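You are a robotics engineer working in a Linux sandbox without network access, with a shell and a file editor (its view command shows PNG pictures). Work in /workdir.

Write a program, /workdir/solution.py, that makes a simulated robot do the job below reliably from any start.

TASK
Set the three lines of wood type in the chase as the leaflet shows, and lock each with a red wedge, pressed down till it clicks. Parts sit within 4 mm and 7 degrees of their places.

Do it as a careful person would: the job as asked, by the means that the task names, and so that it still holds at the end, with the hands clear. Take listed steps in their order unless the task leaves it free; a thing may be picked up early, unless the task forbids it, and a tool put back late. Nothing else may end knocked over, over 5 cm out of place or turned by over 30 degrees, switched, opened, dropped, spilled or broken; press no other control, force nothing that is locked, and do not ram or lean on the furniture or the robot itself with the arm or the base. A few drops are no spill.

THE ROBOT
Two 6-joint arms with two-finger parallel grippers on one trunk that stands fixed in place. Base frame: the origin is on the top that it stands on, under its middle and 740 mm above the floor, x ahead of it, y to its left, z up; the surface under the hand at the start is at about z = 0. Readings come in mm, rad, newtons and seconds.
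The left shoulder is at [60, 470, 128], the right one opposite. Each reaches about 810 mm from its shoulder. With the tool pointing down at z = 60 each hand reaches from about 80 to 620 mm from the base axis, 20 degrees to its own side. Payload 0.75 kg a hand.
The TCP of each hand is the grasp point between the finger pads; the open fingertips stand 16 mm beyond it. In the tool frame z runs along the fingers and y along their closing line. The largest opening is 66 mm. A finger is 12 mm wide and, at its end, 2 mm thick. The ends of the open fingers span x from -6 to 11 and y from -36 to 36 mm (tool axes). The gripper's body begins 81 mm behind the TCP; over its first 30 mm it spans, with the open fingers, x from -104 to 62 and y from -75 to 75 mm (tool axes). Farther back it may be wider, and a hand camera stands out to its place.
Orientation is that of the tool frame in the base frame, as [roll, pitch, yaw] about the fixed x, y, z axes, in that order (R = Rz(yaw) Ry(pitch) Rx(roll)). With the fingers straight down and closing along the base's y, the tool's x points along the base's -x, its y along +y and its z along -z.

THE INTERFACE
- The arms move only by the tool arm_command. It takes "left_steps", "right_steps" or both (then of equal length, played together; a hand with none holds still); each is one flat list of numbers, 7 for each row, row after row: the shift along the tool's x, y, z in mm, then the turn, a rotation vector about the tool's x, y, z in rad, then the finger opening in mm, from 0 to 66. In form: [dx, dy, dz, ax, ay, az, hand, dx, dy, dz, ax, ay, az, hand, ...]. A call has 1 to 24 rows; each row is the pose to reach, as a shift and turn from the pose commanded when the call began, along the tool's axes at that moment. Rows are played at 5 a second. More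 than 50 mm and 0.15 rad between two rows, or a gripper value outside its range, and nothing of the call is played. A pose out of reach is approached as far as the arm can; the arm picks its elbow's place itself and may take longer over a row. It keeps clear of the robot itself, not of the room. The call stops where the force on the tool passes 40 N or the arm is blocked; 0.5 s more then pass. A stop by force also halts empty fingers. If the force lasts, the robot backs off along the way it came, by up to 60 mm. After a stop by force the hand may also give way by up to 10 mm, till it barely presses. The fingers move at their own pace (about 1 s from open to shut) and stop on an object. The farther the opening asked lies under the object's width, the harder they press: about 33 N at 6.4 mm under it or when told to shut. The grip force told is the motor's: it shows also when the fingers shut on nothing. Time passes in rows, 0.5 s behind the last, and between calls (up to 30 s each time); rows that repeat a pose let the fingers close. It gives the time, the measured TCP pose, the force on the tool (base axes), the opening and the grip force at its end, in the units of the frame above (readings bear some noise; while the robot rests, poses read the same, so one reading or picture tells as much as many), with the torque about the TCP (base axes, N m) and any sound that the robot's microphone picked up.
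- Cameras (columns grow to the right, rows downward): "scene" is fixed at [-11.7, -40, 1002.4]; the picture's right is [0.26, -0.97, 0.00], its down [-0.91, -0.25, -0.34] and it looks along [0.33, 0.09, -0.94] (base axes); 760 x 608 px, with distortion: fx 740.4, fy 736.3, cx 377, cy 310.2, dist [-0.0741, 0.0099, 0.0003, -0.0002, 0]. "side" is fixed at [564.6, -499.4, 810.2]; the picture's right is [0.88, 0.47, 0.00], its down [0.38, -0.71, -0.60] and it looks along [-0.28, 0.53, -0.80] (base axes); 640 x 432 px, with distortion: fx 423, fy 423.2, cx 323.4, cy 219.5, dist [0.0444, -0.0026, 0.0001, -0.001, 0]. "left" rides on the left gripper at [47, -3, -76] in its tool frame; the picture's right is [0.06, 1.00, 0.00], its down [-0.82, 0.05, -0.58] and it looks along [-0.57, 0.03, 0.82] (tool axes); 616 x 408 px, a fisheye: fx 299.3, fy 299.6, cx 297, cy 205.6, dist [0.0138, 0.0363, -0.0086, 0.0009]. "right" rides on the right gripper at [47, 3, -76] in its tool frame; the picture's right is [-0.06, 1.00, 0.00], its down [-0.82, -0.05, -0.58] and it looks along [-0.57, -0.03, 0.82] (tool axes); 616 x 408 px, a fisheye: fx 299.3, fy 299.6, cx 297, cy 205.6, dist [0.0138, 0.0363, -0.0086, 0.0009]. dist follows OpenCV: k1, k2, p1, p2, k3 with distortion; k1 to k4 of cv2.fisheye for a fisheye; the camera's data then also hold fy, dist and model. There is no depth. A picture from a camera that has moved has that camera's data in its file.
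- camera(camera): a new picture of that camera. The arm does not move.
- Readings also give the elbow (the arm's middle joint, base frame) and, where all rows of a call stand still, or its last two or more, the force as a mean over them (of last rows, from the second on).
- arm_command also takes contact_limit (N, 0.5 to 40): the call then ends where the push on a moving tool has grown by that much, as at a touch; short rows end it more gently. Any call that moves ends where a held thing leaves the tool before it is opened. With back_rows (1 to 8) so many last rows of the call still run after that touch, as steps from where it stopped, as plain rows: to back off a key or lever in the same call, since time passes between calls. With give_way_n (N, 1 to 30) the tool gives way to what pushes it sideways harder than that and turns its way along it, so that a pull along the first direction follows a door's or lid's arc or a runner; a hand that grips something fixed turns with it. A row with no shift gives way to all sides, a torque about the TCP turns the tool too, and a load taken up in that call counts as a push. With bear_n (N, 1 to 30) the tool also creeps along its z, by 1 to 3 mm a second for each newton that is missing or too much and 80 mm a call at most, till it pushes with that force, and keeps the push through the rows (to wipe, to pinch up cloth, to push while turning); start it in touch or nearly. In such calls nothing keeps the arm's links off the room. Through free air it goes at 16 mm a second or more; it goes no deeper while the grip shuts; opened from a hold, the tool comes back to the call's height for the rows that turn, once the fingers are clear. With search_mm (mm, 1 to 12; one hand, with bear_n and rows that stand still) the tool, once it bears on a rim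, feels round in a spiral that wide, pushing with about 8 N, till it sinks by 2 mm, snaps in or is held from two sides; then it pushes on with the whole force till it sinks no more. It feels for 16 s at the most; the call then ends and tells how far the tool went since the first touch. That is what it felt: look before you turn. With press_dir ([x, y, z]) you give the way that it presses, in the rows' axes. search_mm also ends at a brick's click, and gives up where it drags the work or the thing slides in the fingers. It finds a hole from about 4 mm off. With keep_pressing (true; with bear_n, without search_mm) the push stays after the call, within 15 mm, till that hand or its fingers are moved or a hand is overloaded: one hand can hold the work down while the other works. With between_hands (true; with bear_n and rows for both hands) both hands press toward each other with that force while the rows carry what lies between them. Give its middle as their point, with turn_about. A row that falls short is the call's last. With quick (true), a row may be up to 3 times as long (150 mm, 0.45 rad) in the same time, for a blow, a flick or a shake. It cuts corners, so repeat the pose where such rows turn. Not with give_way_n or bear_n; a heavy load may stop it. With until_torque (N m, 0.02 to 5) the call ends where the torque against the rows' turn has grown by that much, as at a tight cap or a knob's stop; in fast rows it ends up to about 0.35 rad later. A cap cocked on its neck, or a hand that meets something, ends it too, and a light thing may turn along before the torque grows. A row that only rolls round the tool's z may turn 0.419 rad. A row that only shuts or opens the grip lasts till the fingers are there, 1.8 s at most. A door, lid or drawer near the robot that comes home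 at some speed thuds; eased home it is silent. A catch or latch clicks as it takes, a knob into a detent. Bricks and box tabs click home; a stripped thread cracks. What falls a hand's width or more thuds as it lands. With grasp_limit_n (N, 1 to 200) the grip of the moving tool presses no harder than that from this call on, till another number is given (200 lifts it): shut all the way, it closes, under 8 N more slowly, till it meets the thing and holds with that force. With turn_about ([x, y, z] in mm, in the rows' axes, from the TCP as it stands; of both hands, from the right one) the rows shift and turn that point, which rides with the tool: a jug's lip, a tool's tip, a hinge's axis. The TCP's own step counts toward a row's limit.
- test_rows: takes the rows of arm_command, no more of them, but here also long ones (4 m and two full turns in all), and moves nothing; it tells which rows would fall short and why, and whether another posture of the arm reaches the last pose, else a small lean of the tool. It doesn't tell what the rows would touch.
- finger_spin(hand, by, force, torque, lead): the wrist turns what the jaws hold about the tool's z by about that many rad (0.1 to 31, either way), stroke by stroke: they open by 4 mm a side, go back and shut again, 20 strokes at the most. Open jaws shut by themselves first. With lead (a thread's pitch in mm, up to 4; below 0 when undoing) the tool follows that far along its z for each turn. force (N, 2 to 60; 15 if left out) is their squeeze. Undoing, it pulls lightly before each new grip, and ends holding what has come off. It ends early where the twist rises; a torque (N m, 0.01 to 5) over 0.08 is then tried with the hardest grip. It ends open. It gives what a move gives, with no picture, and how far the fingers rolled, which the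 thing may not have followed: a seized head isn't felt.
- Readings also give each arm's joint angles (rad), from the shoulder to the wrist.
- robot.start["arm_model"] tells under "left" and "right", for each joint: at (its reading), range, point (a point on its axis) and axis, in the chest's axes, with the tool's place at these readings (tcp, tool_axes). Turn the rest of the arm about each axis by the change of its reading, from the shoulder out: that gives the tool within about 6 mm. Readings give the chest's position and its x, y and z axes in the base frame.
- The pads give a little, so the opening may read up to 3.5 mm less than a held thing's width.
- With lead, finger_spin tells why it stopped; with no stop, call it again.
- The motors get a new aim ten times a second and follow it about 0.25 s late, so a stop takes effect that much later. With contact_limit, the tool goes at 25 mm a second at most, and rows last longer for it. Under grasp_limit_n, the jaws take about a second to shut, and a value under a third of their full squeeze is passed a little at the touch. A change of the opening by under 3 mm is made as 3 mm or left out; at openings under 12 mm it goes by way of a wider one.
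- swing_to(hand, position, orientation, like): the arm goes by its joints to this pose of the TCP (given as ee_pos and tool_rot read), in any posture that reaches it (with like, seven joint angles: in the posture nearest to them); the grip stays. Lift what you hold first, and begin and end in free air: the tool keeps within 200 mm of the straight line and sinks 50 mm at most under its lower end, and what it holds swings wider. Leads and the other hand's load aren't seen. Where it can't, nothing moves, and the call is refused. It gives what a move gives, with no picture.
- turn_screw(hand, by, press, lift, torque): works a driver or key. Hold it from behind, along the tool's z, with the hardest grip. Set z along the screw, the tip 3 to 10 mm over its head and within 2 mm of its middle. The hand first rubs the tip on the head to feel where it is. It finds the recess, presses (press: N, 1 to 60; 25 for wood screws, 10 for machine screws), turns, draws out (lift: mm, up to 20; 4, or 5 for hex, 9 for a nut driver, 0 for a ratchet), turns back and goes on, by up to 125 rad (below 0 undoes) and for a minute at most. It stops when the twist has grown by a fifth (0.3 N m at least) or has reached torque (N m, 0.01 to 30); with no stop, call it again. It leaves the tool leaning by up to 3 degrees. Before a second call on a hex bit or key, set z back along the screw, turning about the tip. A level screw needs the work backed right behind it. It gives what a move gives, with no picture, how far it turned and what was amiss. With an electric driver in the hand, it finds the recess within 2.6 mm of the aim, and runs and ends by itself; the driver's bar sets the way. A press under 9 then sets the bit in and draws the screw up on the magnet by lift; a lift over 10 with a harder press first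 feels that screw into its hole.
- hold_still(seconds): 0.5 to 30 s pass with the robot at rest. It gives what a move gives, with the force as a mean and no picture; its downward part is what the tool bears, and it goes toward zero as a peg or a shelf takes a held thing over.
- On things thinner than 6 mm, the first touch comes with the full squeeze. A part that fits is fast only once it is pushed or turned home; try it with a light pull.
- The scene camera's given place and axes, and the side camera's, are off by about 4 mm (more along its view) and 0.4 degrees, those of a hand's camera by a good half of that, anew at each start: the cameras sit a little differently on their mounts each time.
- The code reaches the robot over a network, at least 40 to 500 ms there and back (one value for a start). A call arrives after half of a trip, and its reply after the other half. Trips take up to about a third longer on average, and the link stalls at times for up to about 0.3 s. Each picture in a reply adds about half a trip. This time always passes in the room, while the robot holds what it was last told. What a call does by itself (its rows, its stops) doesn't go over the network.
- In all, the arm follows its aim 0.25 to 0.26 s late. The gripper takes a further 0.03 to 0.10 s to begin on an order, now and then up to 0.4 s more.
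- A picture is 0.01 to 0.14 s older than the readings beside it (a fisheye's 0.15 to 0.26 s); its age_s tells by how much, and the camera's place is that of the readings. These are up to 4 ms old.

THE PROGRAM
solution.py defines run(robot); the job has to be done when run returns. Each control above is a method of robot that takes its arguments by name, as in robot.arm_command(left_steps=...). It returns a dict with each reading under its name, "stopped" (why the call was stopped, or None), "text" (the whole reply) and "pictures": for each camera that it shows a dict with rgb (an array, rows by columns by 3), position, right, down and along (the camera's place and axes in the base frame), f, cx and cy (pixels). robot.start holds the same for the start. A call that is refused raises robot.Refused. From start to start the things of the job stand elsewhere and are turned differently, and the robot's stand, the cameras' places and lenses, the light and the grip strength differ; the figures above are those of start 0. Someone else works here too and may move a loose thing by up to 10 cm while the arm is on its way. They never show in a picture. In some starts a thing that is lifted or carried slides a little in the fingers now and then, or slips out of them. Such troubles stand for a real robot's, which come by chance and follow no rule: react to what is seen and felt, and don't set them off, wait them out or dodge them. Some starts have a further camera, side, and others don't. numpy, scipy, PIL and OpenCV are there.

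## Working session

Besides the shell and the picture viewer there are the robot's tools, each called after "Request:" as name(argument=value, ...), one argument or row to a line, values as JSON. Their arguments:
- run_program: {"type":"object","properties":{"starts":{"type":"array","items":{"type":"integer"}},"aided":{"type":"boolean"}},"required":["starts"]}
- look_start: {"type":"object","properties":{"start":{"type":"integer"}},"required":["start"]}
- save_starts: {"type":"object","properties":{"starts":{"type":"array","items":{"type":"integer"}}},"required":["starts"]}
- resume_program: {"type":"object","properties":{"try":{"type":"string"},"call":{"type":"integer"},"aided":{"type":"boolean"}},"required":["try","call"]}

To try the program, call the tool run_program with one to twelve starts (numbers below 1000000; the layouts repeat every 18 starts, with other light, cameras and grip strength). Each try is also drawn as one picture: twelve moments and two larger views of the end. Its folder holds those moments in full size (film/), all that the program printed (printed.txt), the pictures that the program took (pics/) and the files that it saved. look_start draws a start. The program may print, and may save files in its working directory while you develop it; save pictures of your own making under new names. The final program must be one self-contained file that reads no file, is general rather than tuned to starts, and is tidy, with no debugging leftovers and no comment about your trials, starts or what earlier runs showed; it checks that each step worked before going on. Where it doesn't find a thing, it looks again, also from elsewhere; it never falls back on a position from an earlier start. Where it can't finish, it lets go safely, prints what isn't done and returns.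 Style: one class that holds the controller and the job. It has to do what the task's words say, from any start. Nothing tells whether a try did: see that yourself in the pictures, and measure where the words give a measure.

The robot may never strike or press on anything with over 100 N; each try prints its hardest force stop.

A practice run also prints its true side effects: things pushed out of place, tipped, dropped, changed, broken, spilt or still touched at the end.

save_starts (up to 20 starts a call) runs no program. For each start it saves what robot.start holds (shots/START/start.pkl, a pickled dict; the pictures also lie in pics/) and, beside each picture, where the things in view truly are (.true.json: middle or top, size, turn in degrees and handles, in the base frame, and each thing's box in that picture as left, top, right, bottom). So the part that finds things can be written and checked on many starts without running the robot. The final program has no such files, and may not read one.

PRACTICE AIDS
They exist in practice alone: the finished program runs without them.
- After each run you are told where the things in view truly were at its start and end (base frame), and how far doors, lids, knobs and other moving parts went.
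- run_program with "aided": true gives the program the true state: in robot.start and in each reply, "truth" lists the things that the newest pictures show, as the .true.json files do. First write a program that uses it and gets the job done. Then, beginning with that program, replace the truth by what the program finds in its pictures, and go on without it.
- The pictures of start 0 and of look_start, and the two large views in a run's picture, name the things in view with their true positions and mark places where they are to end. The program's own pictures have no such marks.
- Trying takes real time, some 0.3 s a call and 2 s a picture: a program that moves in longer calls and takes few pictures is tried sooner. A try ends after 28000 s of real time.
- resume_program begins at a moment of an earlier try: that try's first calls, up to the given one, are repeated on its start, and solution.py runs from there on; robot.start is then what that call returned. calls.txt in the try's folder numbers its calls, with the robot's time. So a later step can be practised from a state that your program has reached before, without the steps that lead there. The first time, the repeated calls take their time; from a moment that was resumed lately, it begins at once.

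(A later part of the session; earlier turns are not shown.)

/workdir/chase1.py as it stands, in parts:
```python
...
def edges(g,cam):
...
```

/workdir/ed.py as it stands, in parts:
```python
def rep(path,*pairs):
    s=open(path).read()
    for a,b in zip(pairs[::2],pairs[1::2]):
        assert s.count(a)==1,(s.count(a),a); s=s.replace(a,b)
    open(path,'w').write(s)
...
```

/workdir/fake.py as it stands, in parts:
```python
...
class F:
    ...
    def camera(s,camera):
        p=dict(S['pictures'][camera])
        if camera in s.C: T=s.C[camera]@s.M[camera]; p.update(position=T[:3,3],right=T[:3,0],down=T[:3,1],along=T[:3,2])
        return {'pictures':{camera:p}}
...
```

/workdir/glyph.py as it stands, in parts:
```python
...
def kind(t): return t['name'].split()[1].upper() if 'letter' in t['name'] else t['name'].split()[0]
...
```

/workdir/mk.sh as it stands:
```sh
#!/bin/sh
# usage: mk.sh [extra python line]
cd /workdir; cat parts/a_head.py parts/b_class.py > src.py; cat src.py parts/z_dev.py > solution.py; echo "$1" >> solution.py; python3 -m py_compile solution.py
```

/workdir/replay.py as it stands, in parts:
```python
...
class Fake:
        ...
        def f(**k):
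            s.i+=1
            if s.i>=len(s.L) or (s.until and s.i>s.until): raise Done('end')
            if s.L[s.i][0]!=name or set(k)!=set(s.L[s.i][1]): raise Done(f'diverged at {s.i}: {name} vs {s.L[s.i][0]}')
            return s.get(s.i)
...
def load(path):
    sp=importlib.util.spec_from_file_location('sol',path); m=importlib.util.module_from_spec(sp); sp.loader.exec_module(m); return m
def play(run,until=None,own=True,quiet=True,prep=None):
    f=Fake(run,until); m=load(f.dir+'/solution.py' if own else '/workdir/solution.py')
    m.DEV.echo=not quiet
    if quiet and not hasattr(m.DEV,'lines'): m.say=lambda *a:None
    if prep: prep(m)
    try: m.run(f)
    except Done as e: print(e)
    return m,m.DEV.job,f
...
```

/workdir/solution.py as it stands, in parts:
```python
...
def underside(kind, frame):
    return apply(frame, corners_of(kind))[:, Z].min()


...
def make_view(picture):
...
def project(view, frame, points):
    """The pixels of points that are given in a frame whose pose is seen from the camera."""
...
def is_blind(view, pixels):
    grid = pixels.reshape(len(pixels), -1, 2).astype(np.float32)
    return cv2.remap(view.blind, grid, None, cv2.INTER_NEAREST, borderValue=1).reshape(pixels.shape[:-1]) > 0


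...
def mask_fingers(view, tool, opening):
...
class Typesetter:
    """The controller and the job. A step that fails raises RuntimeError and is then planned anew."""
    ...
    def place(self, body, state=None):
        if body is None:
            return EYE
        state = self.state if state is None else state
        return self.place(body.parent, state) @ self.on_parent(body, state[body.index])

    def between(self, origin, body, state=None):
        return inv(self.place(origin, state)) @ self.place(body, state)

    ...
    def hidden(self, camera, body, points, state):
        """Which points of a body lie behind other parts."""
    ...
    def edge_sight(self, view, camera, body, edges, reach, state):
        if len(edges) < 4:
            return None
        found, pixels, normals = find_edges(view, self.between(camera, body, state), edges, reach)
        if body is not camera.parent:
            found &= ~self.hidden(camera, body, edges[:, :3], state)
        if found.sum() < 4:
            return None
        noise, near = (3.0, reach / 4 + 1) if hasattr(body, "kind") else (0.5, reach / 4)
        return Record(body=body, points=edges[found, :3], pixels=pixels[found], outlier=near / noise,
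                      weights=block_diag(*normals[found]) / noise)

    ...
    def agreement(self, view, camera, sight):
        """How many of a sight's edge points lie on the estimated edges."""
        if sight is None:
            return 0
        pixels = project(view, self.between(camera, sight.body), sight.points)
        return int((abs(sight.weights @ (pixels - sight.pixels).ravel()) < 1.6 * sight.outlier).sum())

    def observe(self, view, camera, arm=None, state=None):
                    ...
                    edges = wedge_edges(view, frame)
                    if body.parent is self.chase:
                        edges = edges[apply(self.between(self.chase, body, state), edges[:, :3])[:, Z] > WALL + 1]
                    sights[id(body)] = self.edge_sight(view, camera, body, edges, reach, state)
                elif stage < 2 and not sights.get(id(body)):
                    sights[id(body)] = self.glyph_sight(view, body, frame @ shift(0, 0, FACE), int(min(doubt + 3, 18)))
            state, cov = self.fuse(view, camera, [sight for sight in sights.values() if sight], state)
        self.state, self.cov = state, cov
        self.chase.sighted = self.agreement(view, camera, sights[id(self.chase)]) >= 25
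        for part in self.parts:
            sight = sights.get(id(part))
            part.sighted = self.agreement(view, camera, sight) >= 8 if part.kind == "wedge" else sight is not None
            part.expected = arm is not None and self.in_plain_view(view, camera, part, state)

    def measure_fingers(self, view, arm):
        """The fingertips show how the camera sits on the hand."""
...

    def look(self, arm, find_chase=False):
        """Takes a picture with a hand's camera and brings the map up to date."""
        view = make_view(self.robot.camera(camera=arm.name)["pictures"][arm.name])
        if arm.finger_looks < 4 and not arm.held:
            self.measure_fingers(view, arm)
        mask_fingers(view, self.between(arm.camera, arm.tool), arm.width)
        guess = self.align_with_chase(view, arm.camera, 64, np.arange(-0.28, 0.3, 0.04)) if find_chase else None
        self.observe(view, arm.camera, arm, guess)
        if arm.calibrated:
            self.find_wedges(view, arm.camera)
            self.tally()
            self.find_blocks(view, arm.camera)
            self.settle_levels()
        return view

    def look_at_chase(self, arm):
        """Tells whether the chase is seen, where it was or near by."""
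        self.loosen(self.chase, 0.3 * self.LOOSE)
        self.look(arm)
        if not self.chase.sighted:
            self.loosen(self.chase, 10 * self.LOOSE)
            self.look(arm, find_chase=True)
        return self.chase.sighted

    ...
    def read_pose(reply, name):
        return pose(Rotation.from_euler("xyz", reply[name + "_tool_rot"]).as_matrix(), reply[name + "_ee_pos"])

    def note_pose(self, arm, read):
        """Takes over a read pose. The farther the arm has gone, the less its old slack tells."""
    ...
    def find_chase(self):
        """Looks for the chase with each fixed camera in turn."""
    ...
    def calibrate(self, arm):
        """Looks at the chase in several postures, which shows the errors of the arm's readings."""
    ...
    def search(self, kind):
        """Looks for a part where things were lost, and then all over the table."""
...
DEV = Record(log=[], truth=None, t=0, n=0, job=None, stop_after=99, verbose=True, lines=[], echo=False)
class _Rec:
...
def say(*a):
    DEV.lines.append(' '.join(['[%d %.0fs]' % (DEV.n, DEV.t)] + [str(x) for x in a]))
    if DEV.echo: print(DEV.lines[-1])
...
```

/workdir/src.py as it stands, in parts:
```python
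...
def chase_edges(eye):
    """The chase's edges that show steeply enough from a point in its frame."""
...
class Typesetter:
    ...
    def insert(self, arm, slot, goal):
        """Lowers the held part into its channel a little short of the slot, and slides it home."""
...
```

View /workdir/tmp/a.png

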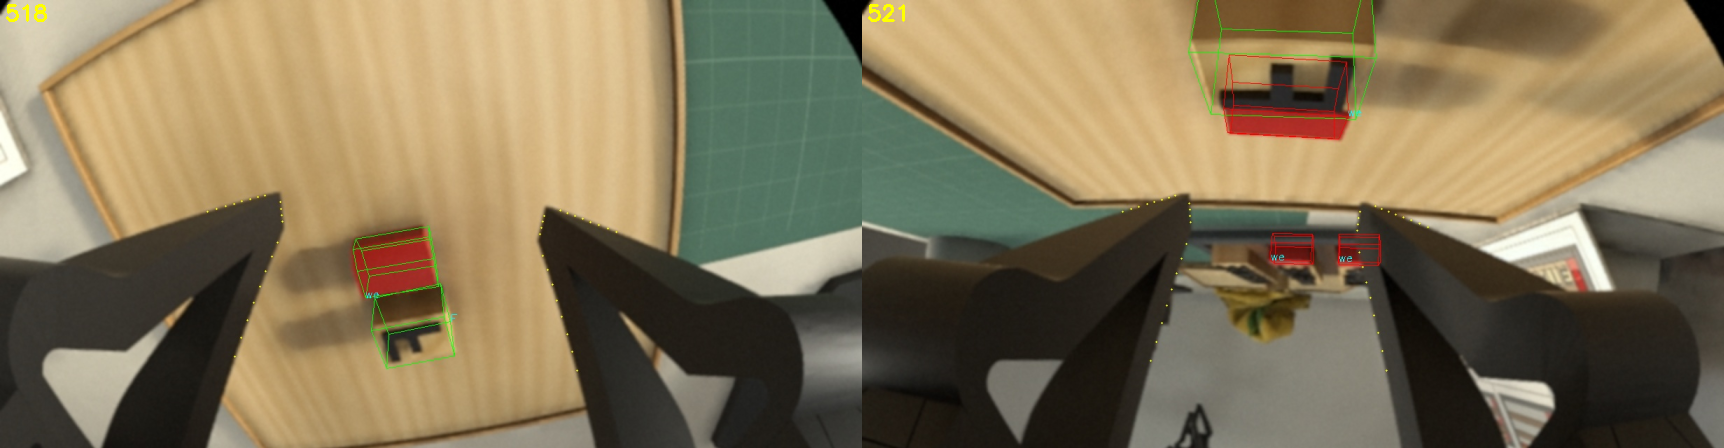

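```bash
cd /workdir
cat ed.py; cat > cal.py <<'E'
"""python3 cal.py RUN... : feeds the logged calibration and survey pictures to the current code"""
import sys,re,numpy as np
from replay import Fake,load
def feed(run,path='/workdir/solution.py',verbose=True):
    m=load(path); f=Fake(run); job=m.Typesetter(m._Rec(f)); m.DEV.job=job; m.DEV.echo=verbose
    txt=open(f.dir+'/dev.txt').read(); ends=[int(x) for x in re.findall(r'\[(\d+) \d+s\] calibrated',txt)]; last=int(re.search(r'\[(\d+) \d+s\] FILL',txt).group(1))
    seen={'left':0,'right':0}
    while f.i<last:
        name,k,r=f.L[f.i+1]; m.DEV.n=f.i
        if name=='arm_command':
            arm=[a for a in job.arms if a.name+'_steps' in k][0]; f.i+=1; m.DEV.log.append(0)
            job.note_pose(arm,job.read_pose(r,arm.name)); arm.width=r[arm.name+'_gripper_width']
        elif k['camera'] in('scene','side'): job.find_chase()
        else:
            arm=[a for a in job.arms if a.name==k['camera']][0]; seen[arm.name]+=1
            if seen[arm.name]==1: job.take_picture(arm)
            else: job.look(arm,find_chase=not arm.calibrated)
            if f.i in ends: arm.calibrated=True; m.say('calibrated',job.state[arm.camera.index][:3],job.state[arm.links.index][:6]*1e3)
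    print(run,' '.join('%s:%.0f'%(p.kind[:2],m.underside(p.kind,job.place(p))) for p in sorted(job.parts,key=lambda p:p.kind)))
    return m,job
if __name__=='__main__':
    for r in sys.argv[1:]: feed(r)
E
python3 - <<'E'
from ed import *
rep(B,'''    def look(self, arm, find_chase=False):
        """Takes a picture with a hand's camera and brings the map up to date."""
        view = make_view(self.robot.camera(camera=arm.name)["pictures"][arm.name])
        if arm.finger_looks < 4 and not arm.held:
            self.measure_fingers(view, arm)
        mask_fingers(view, self.between(arm.camera, arm.tool), arm.width)
''','''    def take_picture(self, arm):
        view = make_view(self.robot.camera(camera=arm.name)["pictures"][arm.name])
        if arm.finger_looks < 4 and not arm.held:
            self.measure_fingers(view, arm)
        mask_fingers(view, self.between(arm.camera, arm.tool), arm.width)
        return view

    def look(self, arm, find_chase=False):
        """Takes a picture with a hand's camera and brings the map up to date."""
        view = self.take_picture(arm)
''','''            self.look(arm)
            self.calibrate(arm)''','''            self.take_picture(arm)
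            self.calibrate(arm)''','''        if found.sum() < 4:
            return None
''','''        if found.sum() < 4:
            return None
        self.tmp = (found.sum(), (~self.hidden(camera, body, edges[:, :3], state) & ~is_blind(view, project(view, self.between(camera, body, state), edges[:, :3]))).sum()) if body is self.chase else getattr(self, "tmp", 0)
''','''        self.chase.sighted = self.agreement(view, camera, sights[id(self.chase)]) >= 25
''','''        self.chase.sighted = self.agreement(view, camera, sights[id(self.chase)]) >= 25
        if sights[id(self.chase)]: say("      AGREE", self.agreement(view, camera, sights[id(self.chase)]), self.tmp, "%.2f" % (self.agreement(view, camera, sights[id(self.chase)]) / self.tmp[1]))
''')
E
./mk.sh; export OMP_NUM_THREADS=1 OPENBLAS_NUM_THREADS=1; (python3 cal.py 013_start108 013_start109 > tmp/c1.txt 2>&1 &); python3 cal.py 013_start112 013_start113 > tmp/c2.txt 2>&1; sleep 5; cat tmp/c1.txt tmp/c2.txt | sed 's/np.int64//g' | awk '/AGREE/{a=$4" "$5$6" "$7; next} {print substr($0,1,150), "|", a; a=""}' | sed 's/  */ /g'
```

```text
def rep(path,*pairs):
    s=open(path).read()
    for a,b in zip(pairs[::2],pairs[1::2]):
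        assert s.count(a)==1,(s.count(a),a); s=s.replace(a,b)
    open(path,'w').write(s)
A='/workdir/parts/a_head.py'; B='/workdir/parts/b_class.py'; D='/workdir/parts/z_dev.py'
def fn(path,name,new):
    """replace a function or method by name"""
    import re
    L=open(path).read().split('\n'); i=next(k for k,l in enumerate(L) if re.match(r'\s*def %s\('%name,l)); ind=len(L[i])-len(L[i].lstrip()); j=i+1
    while j<len(L) and (not L[j].strip() or len(L[j])-len(L[j].lstrip())>ind): j+=1
    while not L[j-1].strip(): j-=1
    if L[i-1].strip().startswith('@'): i-=1
    L[i:j]=new.strip('\n').split('\n') if new.strip() else []
    if not new.strip():
        while i<len(L) and not L[i].strip(): del L[i]
    open(path,'w').write('\n'.join(L))
[7 0s] look r chase miss: dtool [-0.8 -2.5 1.7 -0.1 0.2 0.6] | 190 ((192),(197)) 0.96
[9 0s] look r chase miss: dtool [-0.3 0.1 -0.8 -0. -0. 0.1] | 190 ((190),(198)) 0.96
[11 0s] look r chase miss: dtool [ 0.6 -0.7 -0.1 -0.4 0.1 -0.1] | 170 ((174),(178)) 0.96
[14 0s] look r chase miss: dtool [ 0.2 0. 0.2 -0. 0. -0. ] | 184 ((188),(193)) 0.95
[16 0s] look r chase miss: dtool [-0.1 0.3 0.1 0.2 0.1 -0.1] | 185 ((186),(193)) 0.96
[16 0s] calibrated [ 0.2 -0.8 1.9] [-1.7 2.3 -1. -2.2 4.3 7. ] | 
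[18 0s] look r chase wfPU miss: dtool [ 0. -0.9 -1.2 -0. 0.3 0. ] | 113 ((125),(127)) 0.89
[20 0s] look r chase fPURE miss: dtool [ 0.7 -0.3 -1. 0.1 0.2 0.1] | 142 ((147),(150)) 0.95
[22 0s] look r wfPREAET miss: dtool [ 0.1 -0.8 0.1 -0. -0. -0. ] | 24 ((44),(45)) 0.53
[24 0s] look r RAET miss: dtool [-0.1 -0. -0.4 0.1 -0. -0.1] | 
[26 0s] look r ETC miss: dtool [-0.2 -0.3 -0. 0. 0. -0.1] | 
[28 0s] look r miss: dtool [ 0. -0. 0. -0. 0. -0.] | 
[30 0s] look r RETC miss: dtool [-0.2 -0.5 0. 0. -0. 0.1] | 
[32 0s] look r fPRC miss: dtool [-2. -0.6 0.5 -0.2 0.4 -0.4] | 6 ((7),(14)) 0.43
[34 0s] look r chase UEAC miss: dtool [ 0.6 0.7 0.4 0.1 -0.2 0.2] | 28 ((39),(41)) 0.68
[36 0s] look r A miss: dtool [-0.2 -0. 0.1 0. 0. -0. ] | 
[40 0s] look l chase U miss:w dtool [-6.2 -5.5 3.5 -0.8 -2.9 -0.8] | 184 ((184),(193)) 0.95
[42 0s] look l chase miss: dtool [-0.6 -0.2 -0.2 0.7 0.1 -0.1] | 173 ((176),(179)) 0.97
[44 0s] look l chase miss:w dtool [ 0.8 0.2 -0. 0.3 -0.2 0.1] | 167 ((168),(170)) 0.98
[47 0s] look l chase miss:w dtool [ 0.3 -0.1 -0.1 -0.1 0.4 -0. ] | 169 ((171),(177)) 0.95
[49 0s] look l chase miss:w dtool [ 0. 0. -0.4 -0.2 0. -0.1] | 170 ((174),(182)) 0.93
[49 0s] calibrated [-1. 2. -1.8] [-11.1 1.3 9.8 1.2 -58. -21.7] | 
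[52 0s] look l chase miss: dtool [ 2.6 -2.3 -1.8 0. -0.4 -0. ] | 178 ((195),(207)) 0.86
[54 0s] look l chase lE miss: dtool [-1.6 -0.3 -1.6 -0.1 0.2 -0. ] | 177 ((197),(205)) 0.86
[56 0s] look l chase RFEGT miss: dtool [ 0.1 -0.8 -1.9 -0.1 0.1 0.1] | 153 ((155),(161)) 0.95
[58 0s] look l chase REwAL miss: dtool [ 0. -0.3 -0.8 0.1 0. 0.1] | 43 ((64),(65)) 0.66
[60 0s] look l miss: dtool [-0. -0. 0. -0. 0. 0.] | 
[62 0s] look l L miss: dtool [ 0.3 -1.7 -0.4 0.1 -0. 0.3] | 
[64 0s] look l RAw miss: dtool [-0.8 0.8 -0.5 0.1 -0. -0.1] | 
[66 0s] look l FEGTww miss: dtool [-0.1 0.4 -0.5 0.1 0.1 -0. ] | 
[68 0s] look l lEGw miss: dtool [-0.6 -0.2 -0.1 -0. 0.2 -0.1] | 
[70 0s] look l lw miss: dtool [ 0.1 1.3 -1. -0.1 0. 0.3] | 23 ((33),(36)) 0.64
013_start108 A:6 A:6 C:6 E:6 E:6 E:6 E:6 F:6 G:6 L:0 P:6 R:6 R:6 T:6 T:6 U:6 fl:6 le:6 we:3 we:2 we:9 | 
[6 0s] look r chase miss: dtool [-6.7 13.4 1.9 3.3 -1.7 -1.7] | 201 ((212),(220)) 0.91
[8 0s] look r chase miss: dtool [0.7 0.2 0.7 0. 0.9 0.2] | 190 ((197),(211)) 0.90
[10 0s] look r chase miss: dtool [ 0.6 -1. -0.8 -0.3 0.3 0.2] | 167 ((178),(182)) 0.92
[13 0s] look r chase miss: dtool [ 0.2 0.4 0.2 0.1 -0.2 0.1] | 183 ((189),(195)) 0.94
[15 0s] look r chase miss: dtool [ 0.9 0.2 -1. -0.5 -0.2 0. ] | 183 ((188),(191)) 0.96
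[15 0s] calibrated [-2.8 1.3 -1.5] [ 37.6 2.7 -7.7 -73.1 -31. 33.6] | 
[17 0s] look r chase wPT miss: dtool [ 2.2 -1.4 -2.9 -0.1 0.4 -0.3] | 88 ((93),(99)) 0.89
[19 0s] look r chase wPTAREU miss: dtool [ 0.1 0.2 -0.4 0.3 0.2 0. ] | 118 ((120),(129)) 0.91
[21 0s] look r chase wPAREUf miss: dtool [-0.2 0.3 -0.9 0.5 0. 0.1] | 164 ((177),(188)) 0.87
[23 0s] look r chase AREUf miss: dtool [-0.1 -0.6 -0.1 0.1 0.1 -0.2] | 90 ((90),(91)) 0.99
[25 0s] look r AfEC miss: dtool [-0. -0.8 -0. 0.1 -0. -0.1] | 
[27 0s] look r miss: dtool [ 0. 0. 0. -0. -0. -0.] | 
[29 0s] look r EEC miss:A dtool [ 0.1 -0.1 1. 0.5 0.1 -0.3] | 22 ((32),(35)) 0.63
[31 0s] look r chase wEfC miss: dtool [-0.5 -0.6 0.5 0. -0.3 -0. ] | 32 ((51),(59)) 0.54
[33 0s] look r chase wR miss: dtool [-0.1 -1. -0.7 0.1 0.1 -0.1] | 36 ((46),(46)) 0.78
[35 0s] look r wR miss: dtool [-0.1 0.2 -0.2 -0. -0.1 0. ] | 
[39 0s] look l chase P miss: dtool [ 2.3 -2.4 -1.3 0.2 -2.1 1.8] | 167 ((173),(189)) 0.88
[41 0s] look l chase miss: dtool [0.8 0.4 0.5 0.5 0.3 0.3] | 171 ((182),(188)) 0.91
[43 0s] look l chase miss: dtool [-0.6 0.1 -0.1 0.7 -0.1 0. ] | 162 ((176),(180)) 0.90
[46 0s] look l chase miss: dtool [0.7 0.2 0.1 0.1 0.3 0.1] | 163 ((165),(168)) 0.97
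[48 0s] look l chase miss: dtool [ 0.3 -0.2 0.6 0.2 -0.1 0.2] | 154 ((162),(171)) 0.90
[51 0s] look l chase PA miss: dtool [-0.2 0.4 -0.5 0.5 0.1 0.2] | 198 ((203),(216)) 0.92
[54 0s] look l chase PU miss: dtool [ 0.6 0.2 0.2 -0.2 -0.2 -0.3] | 180 ((185),(199)) 0.90
[54 0s] calibrated [-1.4 1. 0.9] [ 1.3 -3.2 2.8 -0.7 -26.5 35.2] | 
[57 0s] look l chase E miss: dtool [ 4.3 -1.5 -4. -0.4 0.1 -0. ] | 147 ((175),(177)) 0.83
[59 0s] look l chase EAF miss: dtool [-0.4 0.4 -1.8 0. 0.4 0. ] | 184 ((199),(205)) 0.90
[61 0s] look l chase FwGT miss: dtool [-1.8 0.9 0.6 0.1 0.2 0.1] | 146 ((164),(179)) 0.82
[63 0s] look l chase Gw miss: dtool [ 0.8 -1.5 0.4 -0.2 0.1 -0.1] | 178 ((180),(188)) 0.95
[65 0s] look l chase G miss: dtool [ 0.8 -0.6 -0.3 -0.3 0.1 -0.1] | 75 ((90),(92)) 0.82
[67 0s] look l E miss: dtool [-0. 0. 0. 0. -0. -0.] | 
[69 0s] look l FGTEwR miss: dtool [-0. -0.3 0.5 -0.5 -0.3 -0.3] | 17 ((19),(22)) 0.77
[71 0s] look l chase FwTERl miss: dtool [-0.9 0.6 -0.6 0.2 0.1 0. ] | 37 ((54),(57)) 0.65
[73 0s] look l chase AFwRlL miss: dtool [-0.3 -0.1 -0.2 -0.1 0.2 -0. ] | 30 ((54),(54)) 0.56
[75 0s] look l EFl miss: dtool [-0. -1.5 -0.5 -0.5 0.2 -0.1] | 12 ((12),(12)) 1.00
013_start109 A:6 A:6 C:6 E:6 E:6 E:-0 E:6 F:6 G:6 L:6 P:5 R:6 R:6 T:6 T:6 U:6 fl:6 le:6 we:5 we:4 | 
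[6 0s] look r chase miss: dtool [-10.8 1.8 -3.3 -1.8 -2.2 3.8] | 189 ((198),(202)) 0.94
[8 0s] look r chase miss: dtool [-1. -0. 0.1 0.1 0.2 -0.1] | 182 ((188),(192)) 0.95
[10 0s] look r chase miss: dtool [ 1.2 -0. -0.3 -0. -0.6 0.2] | 151 ((168),(184)) 0.82
[13 0s] look r chase miss: dtool [ 0.5 0.5 -0.2 -0.1 0.2 -0. ] | 181 ((182),(186)) 0.97
[15 0s] look r chase miss: dtool [-0.4 -0.2 1. -0.1 -0.2 0.3] | 174 ((175),(181)) 0.96
[15 0s] calibrated [0.7 2.4 1.5] [ -2.1 -2.2 -6. 32.2 -22.2 41.2] | 
[17 0s] look r chase wRPTU miss: dtool [ 1.7 1.3 -1.9 -0.1 0.2 0. ] | 209 ((224),(231)) 0.90
[19 0s] look r chase wRPTUC miss: dtool [ 0.4 -0.3 -0.3 0.2 -0.1 -0. ] | 135 ((135),(142)) 0.95
[21 0s] look r chase PCfE miss: dtool [-0.6 -0.8 0.4 0. 0.1 0.1] | 185 ((204),(212)) 0.87
[23 0s] look r chase CfEE miss: dtool [-0.1 -0.9 0.4 0.1 -0. 0. ] | 45 ((45),(51)) 0.88
[25 0s] look r EEA miss: dtool [-0.2 -0.1 0.1 -0.1 0. -0. ] | 
[27 0s] look r miss: dtool [ 0. 0. -0. -0. 0. -0.] | 
[29 0s] look r chase EA miss: dtool [ 1.7 0.6 0.3 0.8 -0.2 0.1] | 32 ((39),(42)) 0.76
[31 0s] look r chase fEA miss: dtool [-0.1 -0.6 -0.3 0.1 0.1 0.1] | 86 ((95),(98)) 0.88
[33 0s] look r chase wTUEA miss: dtool [-0.1 -0.5 -0.4 0. -0. 0. ] | 44 ((68),(71)) 0.62
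[35 0s] look r TU miss: dtool [-0. -0.2 0.3 0.1 -0. 0.1] | 
[39 0s] look l chase C miss: dtool [ 0.1 3.3 -0.6 1.8 -1.7 0.9] | 204 ((205),(208)) 0.98
[41 0s] look l chase R miss: dtool [-0.3 0. 0.2 0.4 0.3 0. ] | 197 ((198),(201)) 0.98
[43 0s] look l chase miss: dtool [ 1.1 -1.1 0.2 -0.3 -0.4 -0. ] | 184 ((192),(198)) 0.93
[46 0s] look l chase PC miss: dtool [-0.1 -0.2 -0. -0.1 0.2 -0.1] | 153 ((164),(176)) 0.87
[48 0s] look l chase C miss: dtool [ 0.1 0.1 -0.2 -0. 0.2 0. ] | 161 ((168),(174)) 0.93
[48 0s] calibrated [ 1. 2.7 -0.1] [ 13.6 -3.5 3.5 -27.9 -24.3 26. ] | 
[51 0s] look l chase miss: dtool [ 1.2 -0.4 -4.7 -0.2 0.4 -0.1] | 241 ((250),(253)) 0.95
[53 0s] look l chase wEL miss: dtool [-1.2 0.8 -0.2 -0. 0.4 0. ] | 180 ((180),(189)) 0.95
[55 0s] look l chase wwRE miss: dtool [ 0.2 -0.5 1.1 -0. 0.1 -0. ] | 188 ((190),(196)) 0.96
[57 0s] look l chase wwR miss: dtool [ 0.6 -0.7 -0.6 -0.1 0. 0. ] | 138 ((138),(140)) 0.99
[59 0s] look l AGT miss: dtool [ 0.7 -0.2 -0.1 0.1 0.1 0. ] | 14 ((15),(21)) 0.67
[61 0s] look l GT miss: dtool [ 1. -0.4 -0.3 0.1 -0. 0.1] | 
[63 0s] look l wRAT miss: dtool [-0.4 0.2 0.3 -0.2 -0.2 -0.1] | 23 ((42),(46)) 0.50
[65 0s] look l chase wEREGTF miss: dtool [-0.6 1.1 1. 0.2 -0. -0.1] | 86 ((107),(110)) 0.78
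[67 0s] look l chase LREFl miss:w dtool [-0.4 0.7 0.3 0.2 0. -0. ] | 53 ((68),(81)) 0.65
[69 0s] look l EEFl miss: dtool [-1.1 -0.6 0. -0.3 0.5 -0.1] | 8 ((8),(9)) 0.89
013_start112 A:6 A:6 C:6 E:6 E:6 E:6 E:6 F:6 G:0 L:6 P:6 R:5 R:6 T:6 T:6 U:6 fl:6 le:6 we:7 we:5 we:3 | 
[6 0s] look r chase miss: dtool [ -0. -11.1 -0.4 -1.3 0.7 7. ] | 204 ((206),(212)) 0.96
[8 0s] look r chase miss: dtool [ 0.1 -0.8 -0.4 -0.4 -0.1 -0. ] | 181 ((185),(193)) 0.94
[10 0s] look r chase miss: dtool [ 0.7 -0.1 -0.1 -0.2 -0.1 -0. ] | 164 ((171),(176)) 0.93
[13 0s] look r chase miss: dtool [ 0.6 -0.3 1. 0.1 0.2 -0.1] | 173 ((177),(182)) 0.95
[15 0s] look r chase miss: dtool [-0.7 0.4 -0.7 -0. 0.1 0. ] | 193 ((193),(198)) 0.97
[15 0s] calibrated [-0.2 0.5 1.8] [-28.1 -1.7 -8.9 25.3 20.8 74. ] | 
[17 0s] look r chase wR miss: dtool [-0.3 -2.8 3. 0.3 -0.4 0. ] | 100 ((100),(112)) 0.89
[19 0s] look r chase wP miss: dtool [-1. 0.8 0.3 0. -0.1 0. ] | 175 ((176),(185)) 0.95
[21 0s] look r chase wRfAU miss: dtool [-0.2 0.6 0.2 -0.1 0. 0. ] | 182 ((182),(187)) 0.97
[23 0s] look r chase RPfT miss: dtool [ 0.7 1.1 0. 0.1 -0. -0. ] | 104 ((104),(105)) 0.99
[25 0s] look r UT miss: dtool [ 0.3 0.1 -0.2 0. 0.1 0.1] | 
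[27 0s] look r miss: dtool [ 0. 0. -0. 0. -0. -0.] | 
[29 0s] look r chase UC miss: dtool [-0.7 0.2 -0.1 -0.1 -0.2 -0. ] | 55 ((66),(73)) 0.75
[31 0s] look r chase wRPATCEE miss: dtool [-0.7 -0.7 -0.4 -0.2 0.3 0. ] | 105 ((118),(136)) 0.77
[33 0s] look r chase wRfACEE miss: dtool [-0.3 -0.5 0.2 -0.2 0. 0.1] | 90 ((99),(105)) 0.86
[35 0s] look r AE miss: dtool [ 0.3 -0.5 -0. -0. 0.1 0. ] | 24 ((25),(32)) 0.75
[39 0s] look l chase miss: dtool [-5.6 -1.6 -2.6 3.7 -2.5 6.2] | 221 ((224),(225)) 0.98
[41 0s] look l chase miss:w dtool [2. 0.2 3.3 0. 1.3 0.4] | 197 ((197),(201)) 0.98
[44 0s] look l chase miss: dtool [ 0.9 -0.4 -1.8 0.2 0.4 -0.2] | 172 ((174),(174)) 0.99
[47 0s] look l chase miss:w dtool [-0.7 0.2 -1.2 -0.1 -0.2 0.1] | 181 ((182),(188)) 0.96
[50 0s] look l chase miss:w dtool [-0.1 0. -0.4 0.1 -0.1 0.2] | 159 ((170),(179)) 0.89
[50 0s] calibrated [-0.9 2.8 4.3] [ 20.1 -1.9 0.2 -73. -38.6 128.2] | 
[53 0s] look l chase lELT miss: dtool [ 3.5 2. -3.6 -0.3 0.4 0. ] | 192 ((192),(198)) 0.97
[55 0s] look l chase lELTwRAG miss: dtool [-1.9 -0.2 -0.4 -0.2 0.1 -0.1] | 97 ((97),(101)) 0.96
[57 0s] look l chase lLTwRAGF miss: dtool [-0.6 -0.3 -1. -0.1 -0.1 0.1] | 178 ((187),(195)) 0.91
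[59 0s] look l chase lwAGF miss: dtool [-0.1 0.5 0.1 0. 0.1 0.2] | 63 ((63),(66)) 0.95
[61 0s] look l Aw miss: dtool [ 0.2 -0.1 -0. 0. 0. -0. ] | 
[63 0s] look l miss: dtool [-0. 0. 0. -0. 0. 0.] | 
[65 0s] look l AwE miss: dtool [-0.8 -0.1 0. -0. -0.1 -0.1] | 
[67 0s] look l GF miss: dtool [-0.7 -0.2 0.3 -0.1 -0. -0. ] | 
[69 0s] look l lLRF miss: dtool [-0.3 0. 0.4 -0.1 0. 0.1] | 
[71 0s] look l l miss: dtool [-0.2 -0.4 -0.2 -0.3 0.1 0.2] | 9 ((9),(14)) 0.64
013_start113 A:6 A:6 C:6 E:6 E:6 E:6 E:6 F:6 G:6 L:6 P:6 R:6 R:6 T:6 T:6 U:6 fl:6 le:6 we:1 we:1 we:3 | 
```

```bash
cd /workdir && cat > tmp/sh.py <<'E'
import sys; sys.path.insert(0,'/workdir')
import numpy as np
from replay import play
def prep(m):
    f=m.Typesetter.agreement
    def g(self,view,camera,sight):
        r=f(self,view,camera,sight)
        if sight is not None and sight.body is self.chase and m.DEV.n>90:
            F=self.between(camera,self.chase); E=m.chase_edges(m.inv(F)[:3,3])[:,:3]
            vis=(~self.hidden(camera,self.chase,E,self.state)&~m.is_blind(view,m.project(view,F,E))).sum()
            print('%d:%d/%d/%d=%.2f'%(m.DEV.n,r,len(sight.points),vis,r/len(sight.points)),end='  ')
        return r
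    m.Typesetter.agreement=g
play(sys.argv[1],int(sys.argv[2]),True,True,prep)
E
unset OMP_NUM_THREADS; python3 tmp/sh.py 013_start112 520
```

```text
101:97/99/99=0.98  103:92/95/96=0.97  110:97/100/101=0.97  118:100/102/104=0.98  120:92/95/96=0.97  127:98/102/104=0.96  137:104/107/111=0.97  139:92/96/101=0.96  148:93/101/106=0.92  157:102/102/105=1.00  159:85/89/98=0.96  167:105/109/113=0.96  175:114/114/119=1.00  177:81/88/96=0.92  184:116/118/129=0.98  192:91/97/110=0.94  194:80/84/95=0.95  201:118/120/123=0.98  212:80/83/87=0.96  214:78/79/85=0.99  221:93/101/106=0.92  224:15/21/25=0.71  229:66/71/75=0.93  231:66/68/73=0.97  238:79/80/88=0.99  247:55/60/62=0.92  249:43/45/51=0.96  256:68/70/73=0.97  264:94/94/97=1.00  266:70/75/84=0.93  274:97/101/106=0.96  283:28/30/34=0.93  285:26/28/31=0.93  292:26/29/36=0.90  295:15/21/24=0.71  297:11/20/23=0.55  301:57/69/76=0.83  303:49/57/67=0.86  310:77/87/90=0.89  322:35/43/53=0.81  324:39/44/53=0.89  331:55/63/68=0.87  342:27/36/55=0.75  344:26/36/59=0.72  352:25/32/48=0.78  359:62/72/86=0.86  361:59/70/83=0.84  368:61/71/85=0.86  371:5/5/6=1.00  376:75/81/91=0.93  378:74/74/82=1.00  385:84/84/90=1.00  387:61/66/85=0.92  390:54/57/68=0.95  393:67/76/82=0.88  397:12/28/44=0.43  401:25/31/31=0.81  403:13/33/42=0.39  406:10/21/42=0.48  438:72/73/78=0.99  440:67/69/75=0.97  451:63/66/71=0.95  459:20/27/28=0.74  466:31/32/38=0.97  472:33/34/39=0.97  483:18/23/24=0.78  489:16/19/21=0.84  492:12/38/49=0.32  496:53/53/55=1.00  498:50/51/52=0.98  509:47/49/51=0.96  511:36/44/44=0.82  514:12/12/12=1.00  end
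```

```bash
cd /workdir && sed -i 's/m.DEV.n>90/m.DEV.n>int(sys.argv[3])/' tmp/sh.py; python3 tmp/sh.py 013_start108 70 0;  python3 tmp/sh.py 013_start109 75 34; python3 tmp/sh.py 013_start113 70 0
```

```text
3:255/257/258=0.99  4:78/78/82=1.00  7:134/175/201=0.77  9:190/191/197=0.99  11:169/174/178=0.97  14:183/188/193=0.97  16:185/186/193=0.99  18:123/124/127=0.99  20:148/150/152=0.99  22:24/40/45=0.60  32:0/8/13=0.00  34:23/34/38=0.68  37:135/154/221=0.88  40:28/64/218=0.44  42:31/66/198=0.47  44:37/78/188=0.47  47:37/74/190=0.50  49:39/73/193=0.53  52:48/88/208=0.55  54:33/83/203=0.40  56:71/118/174=0.60  58:31/46/104=0.67  68:6/9/31=0.67  70:24/36/80=0.67  end
36:46/50/59=0.92  39:33/62/196=0.53  Stopped: the left arm did not follow its path
diverged at 41: arm_command vs camera
3:258/258/258=1.00  4:53/62/93=0.85  6:204/206/212=0.99  8:181/185/193=0.98  10:164/171/176=0.96  13:174/177/182=0.98  15:193/193/198=1.00  17:100/100/112=1.00  19:175/176/185=0.99  21:182/182/188=1.00  23:104/104/105=1.00  29:35/48/88=0.73  31:87/106/131=0.82  33:68/80/95=0.85  35:7/9/17=0.78  36:10/12/23=0.83  39:222/225/225=0.99  41:197/197/201=1.00  44:172/174/174=0.99  47:181/182/187=0.99  50:134/170/177=0.79  53:33/83/139=0.40  55:40/47/97=0.85  57:34/57/194=0.60  59:10/15/34=0.67  end
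```

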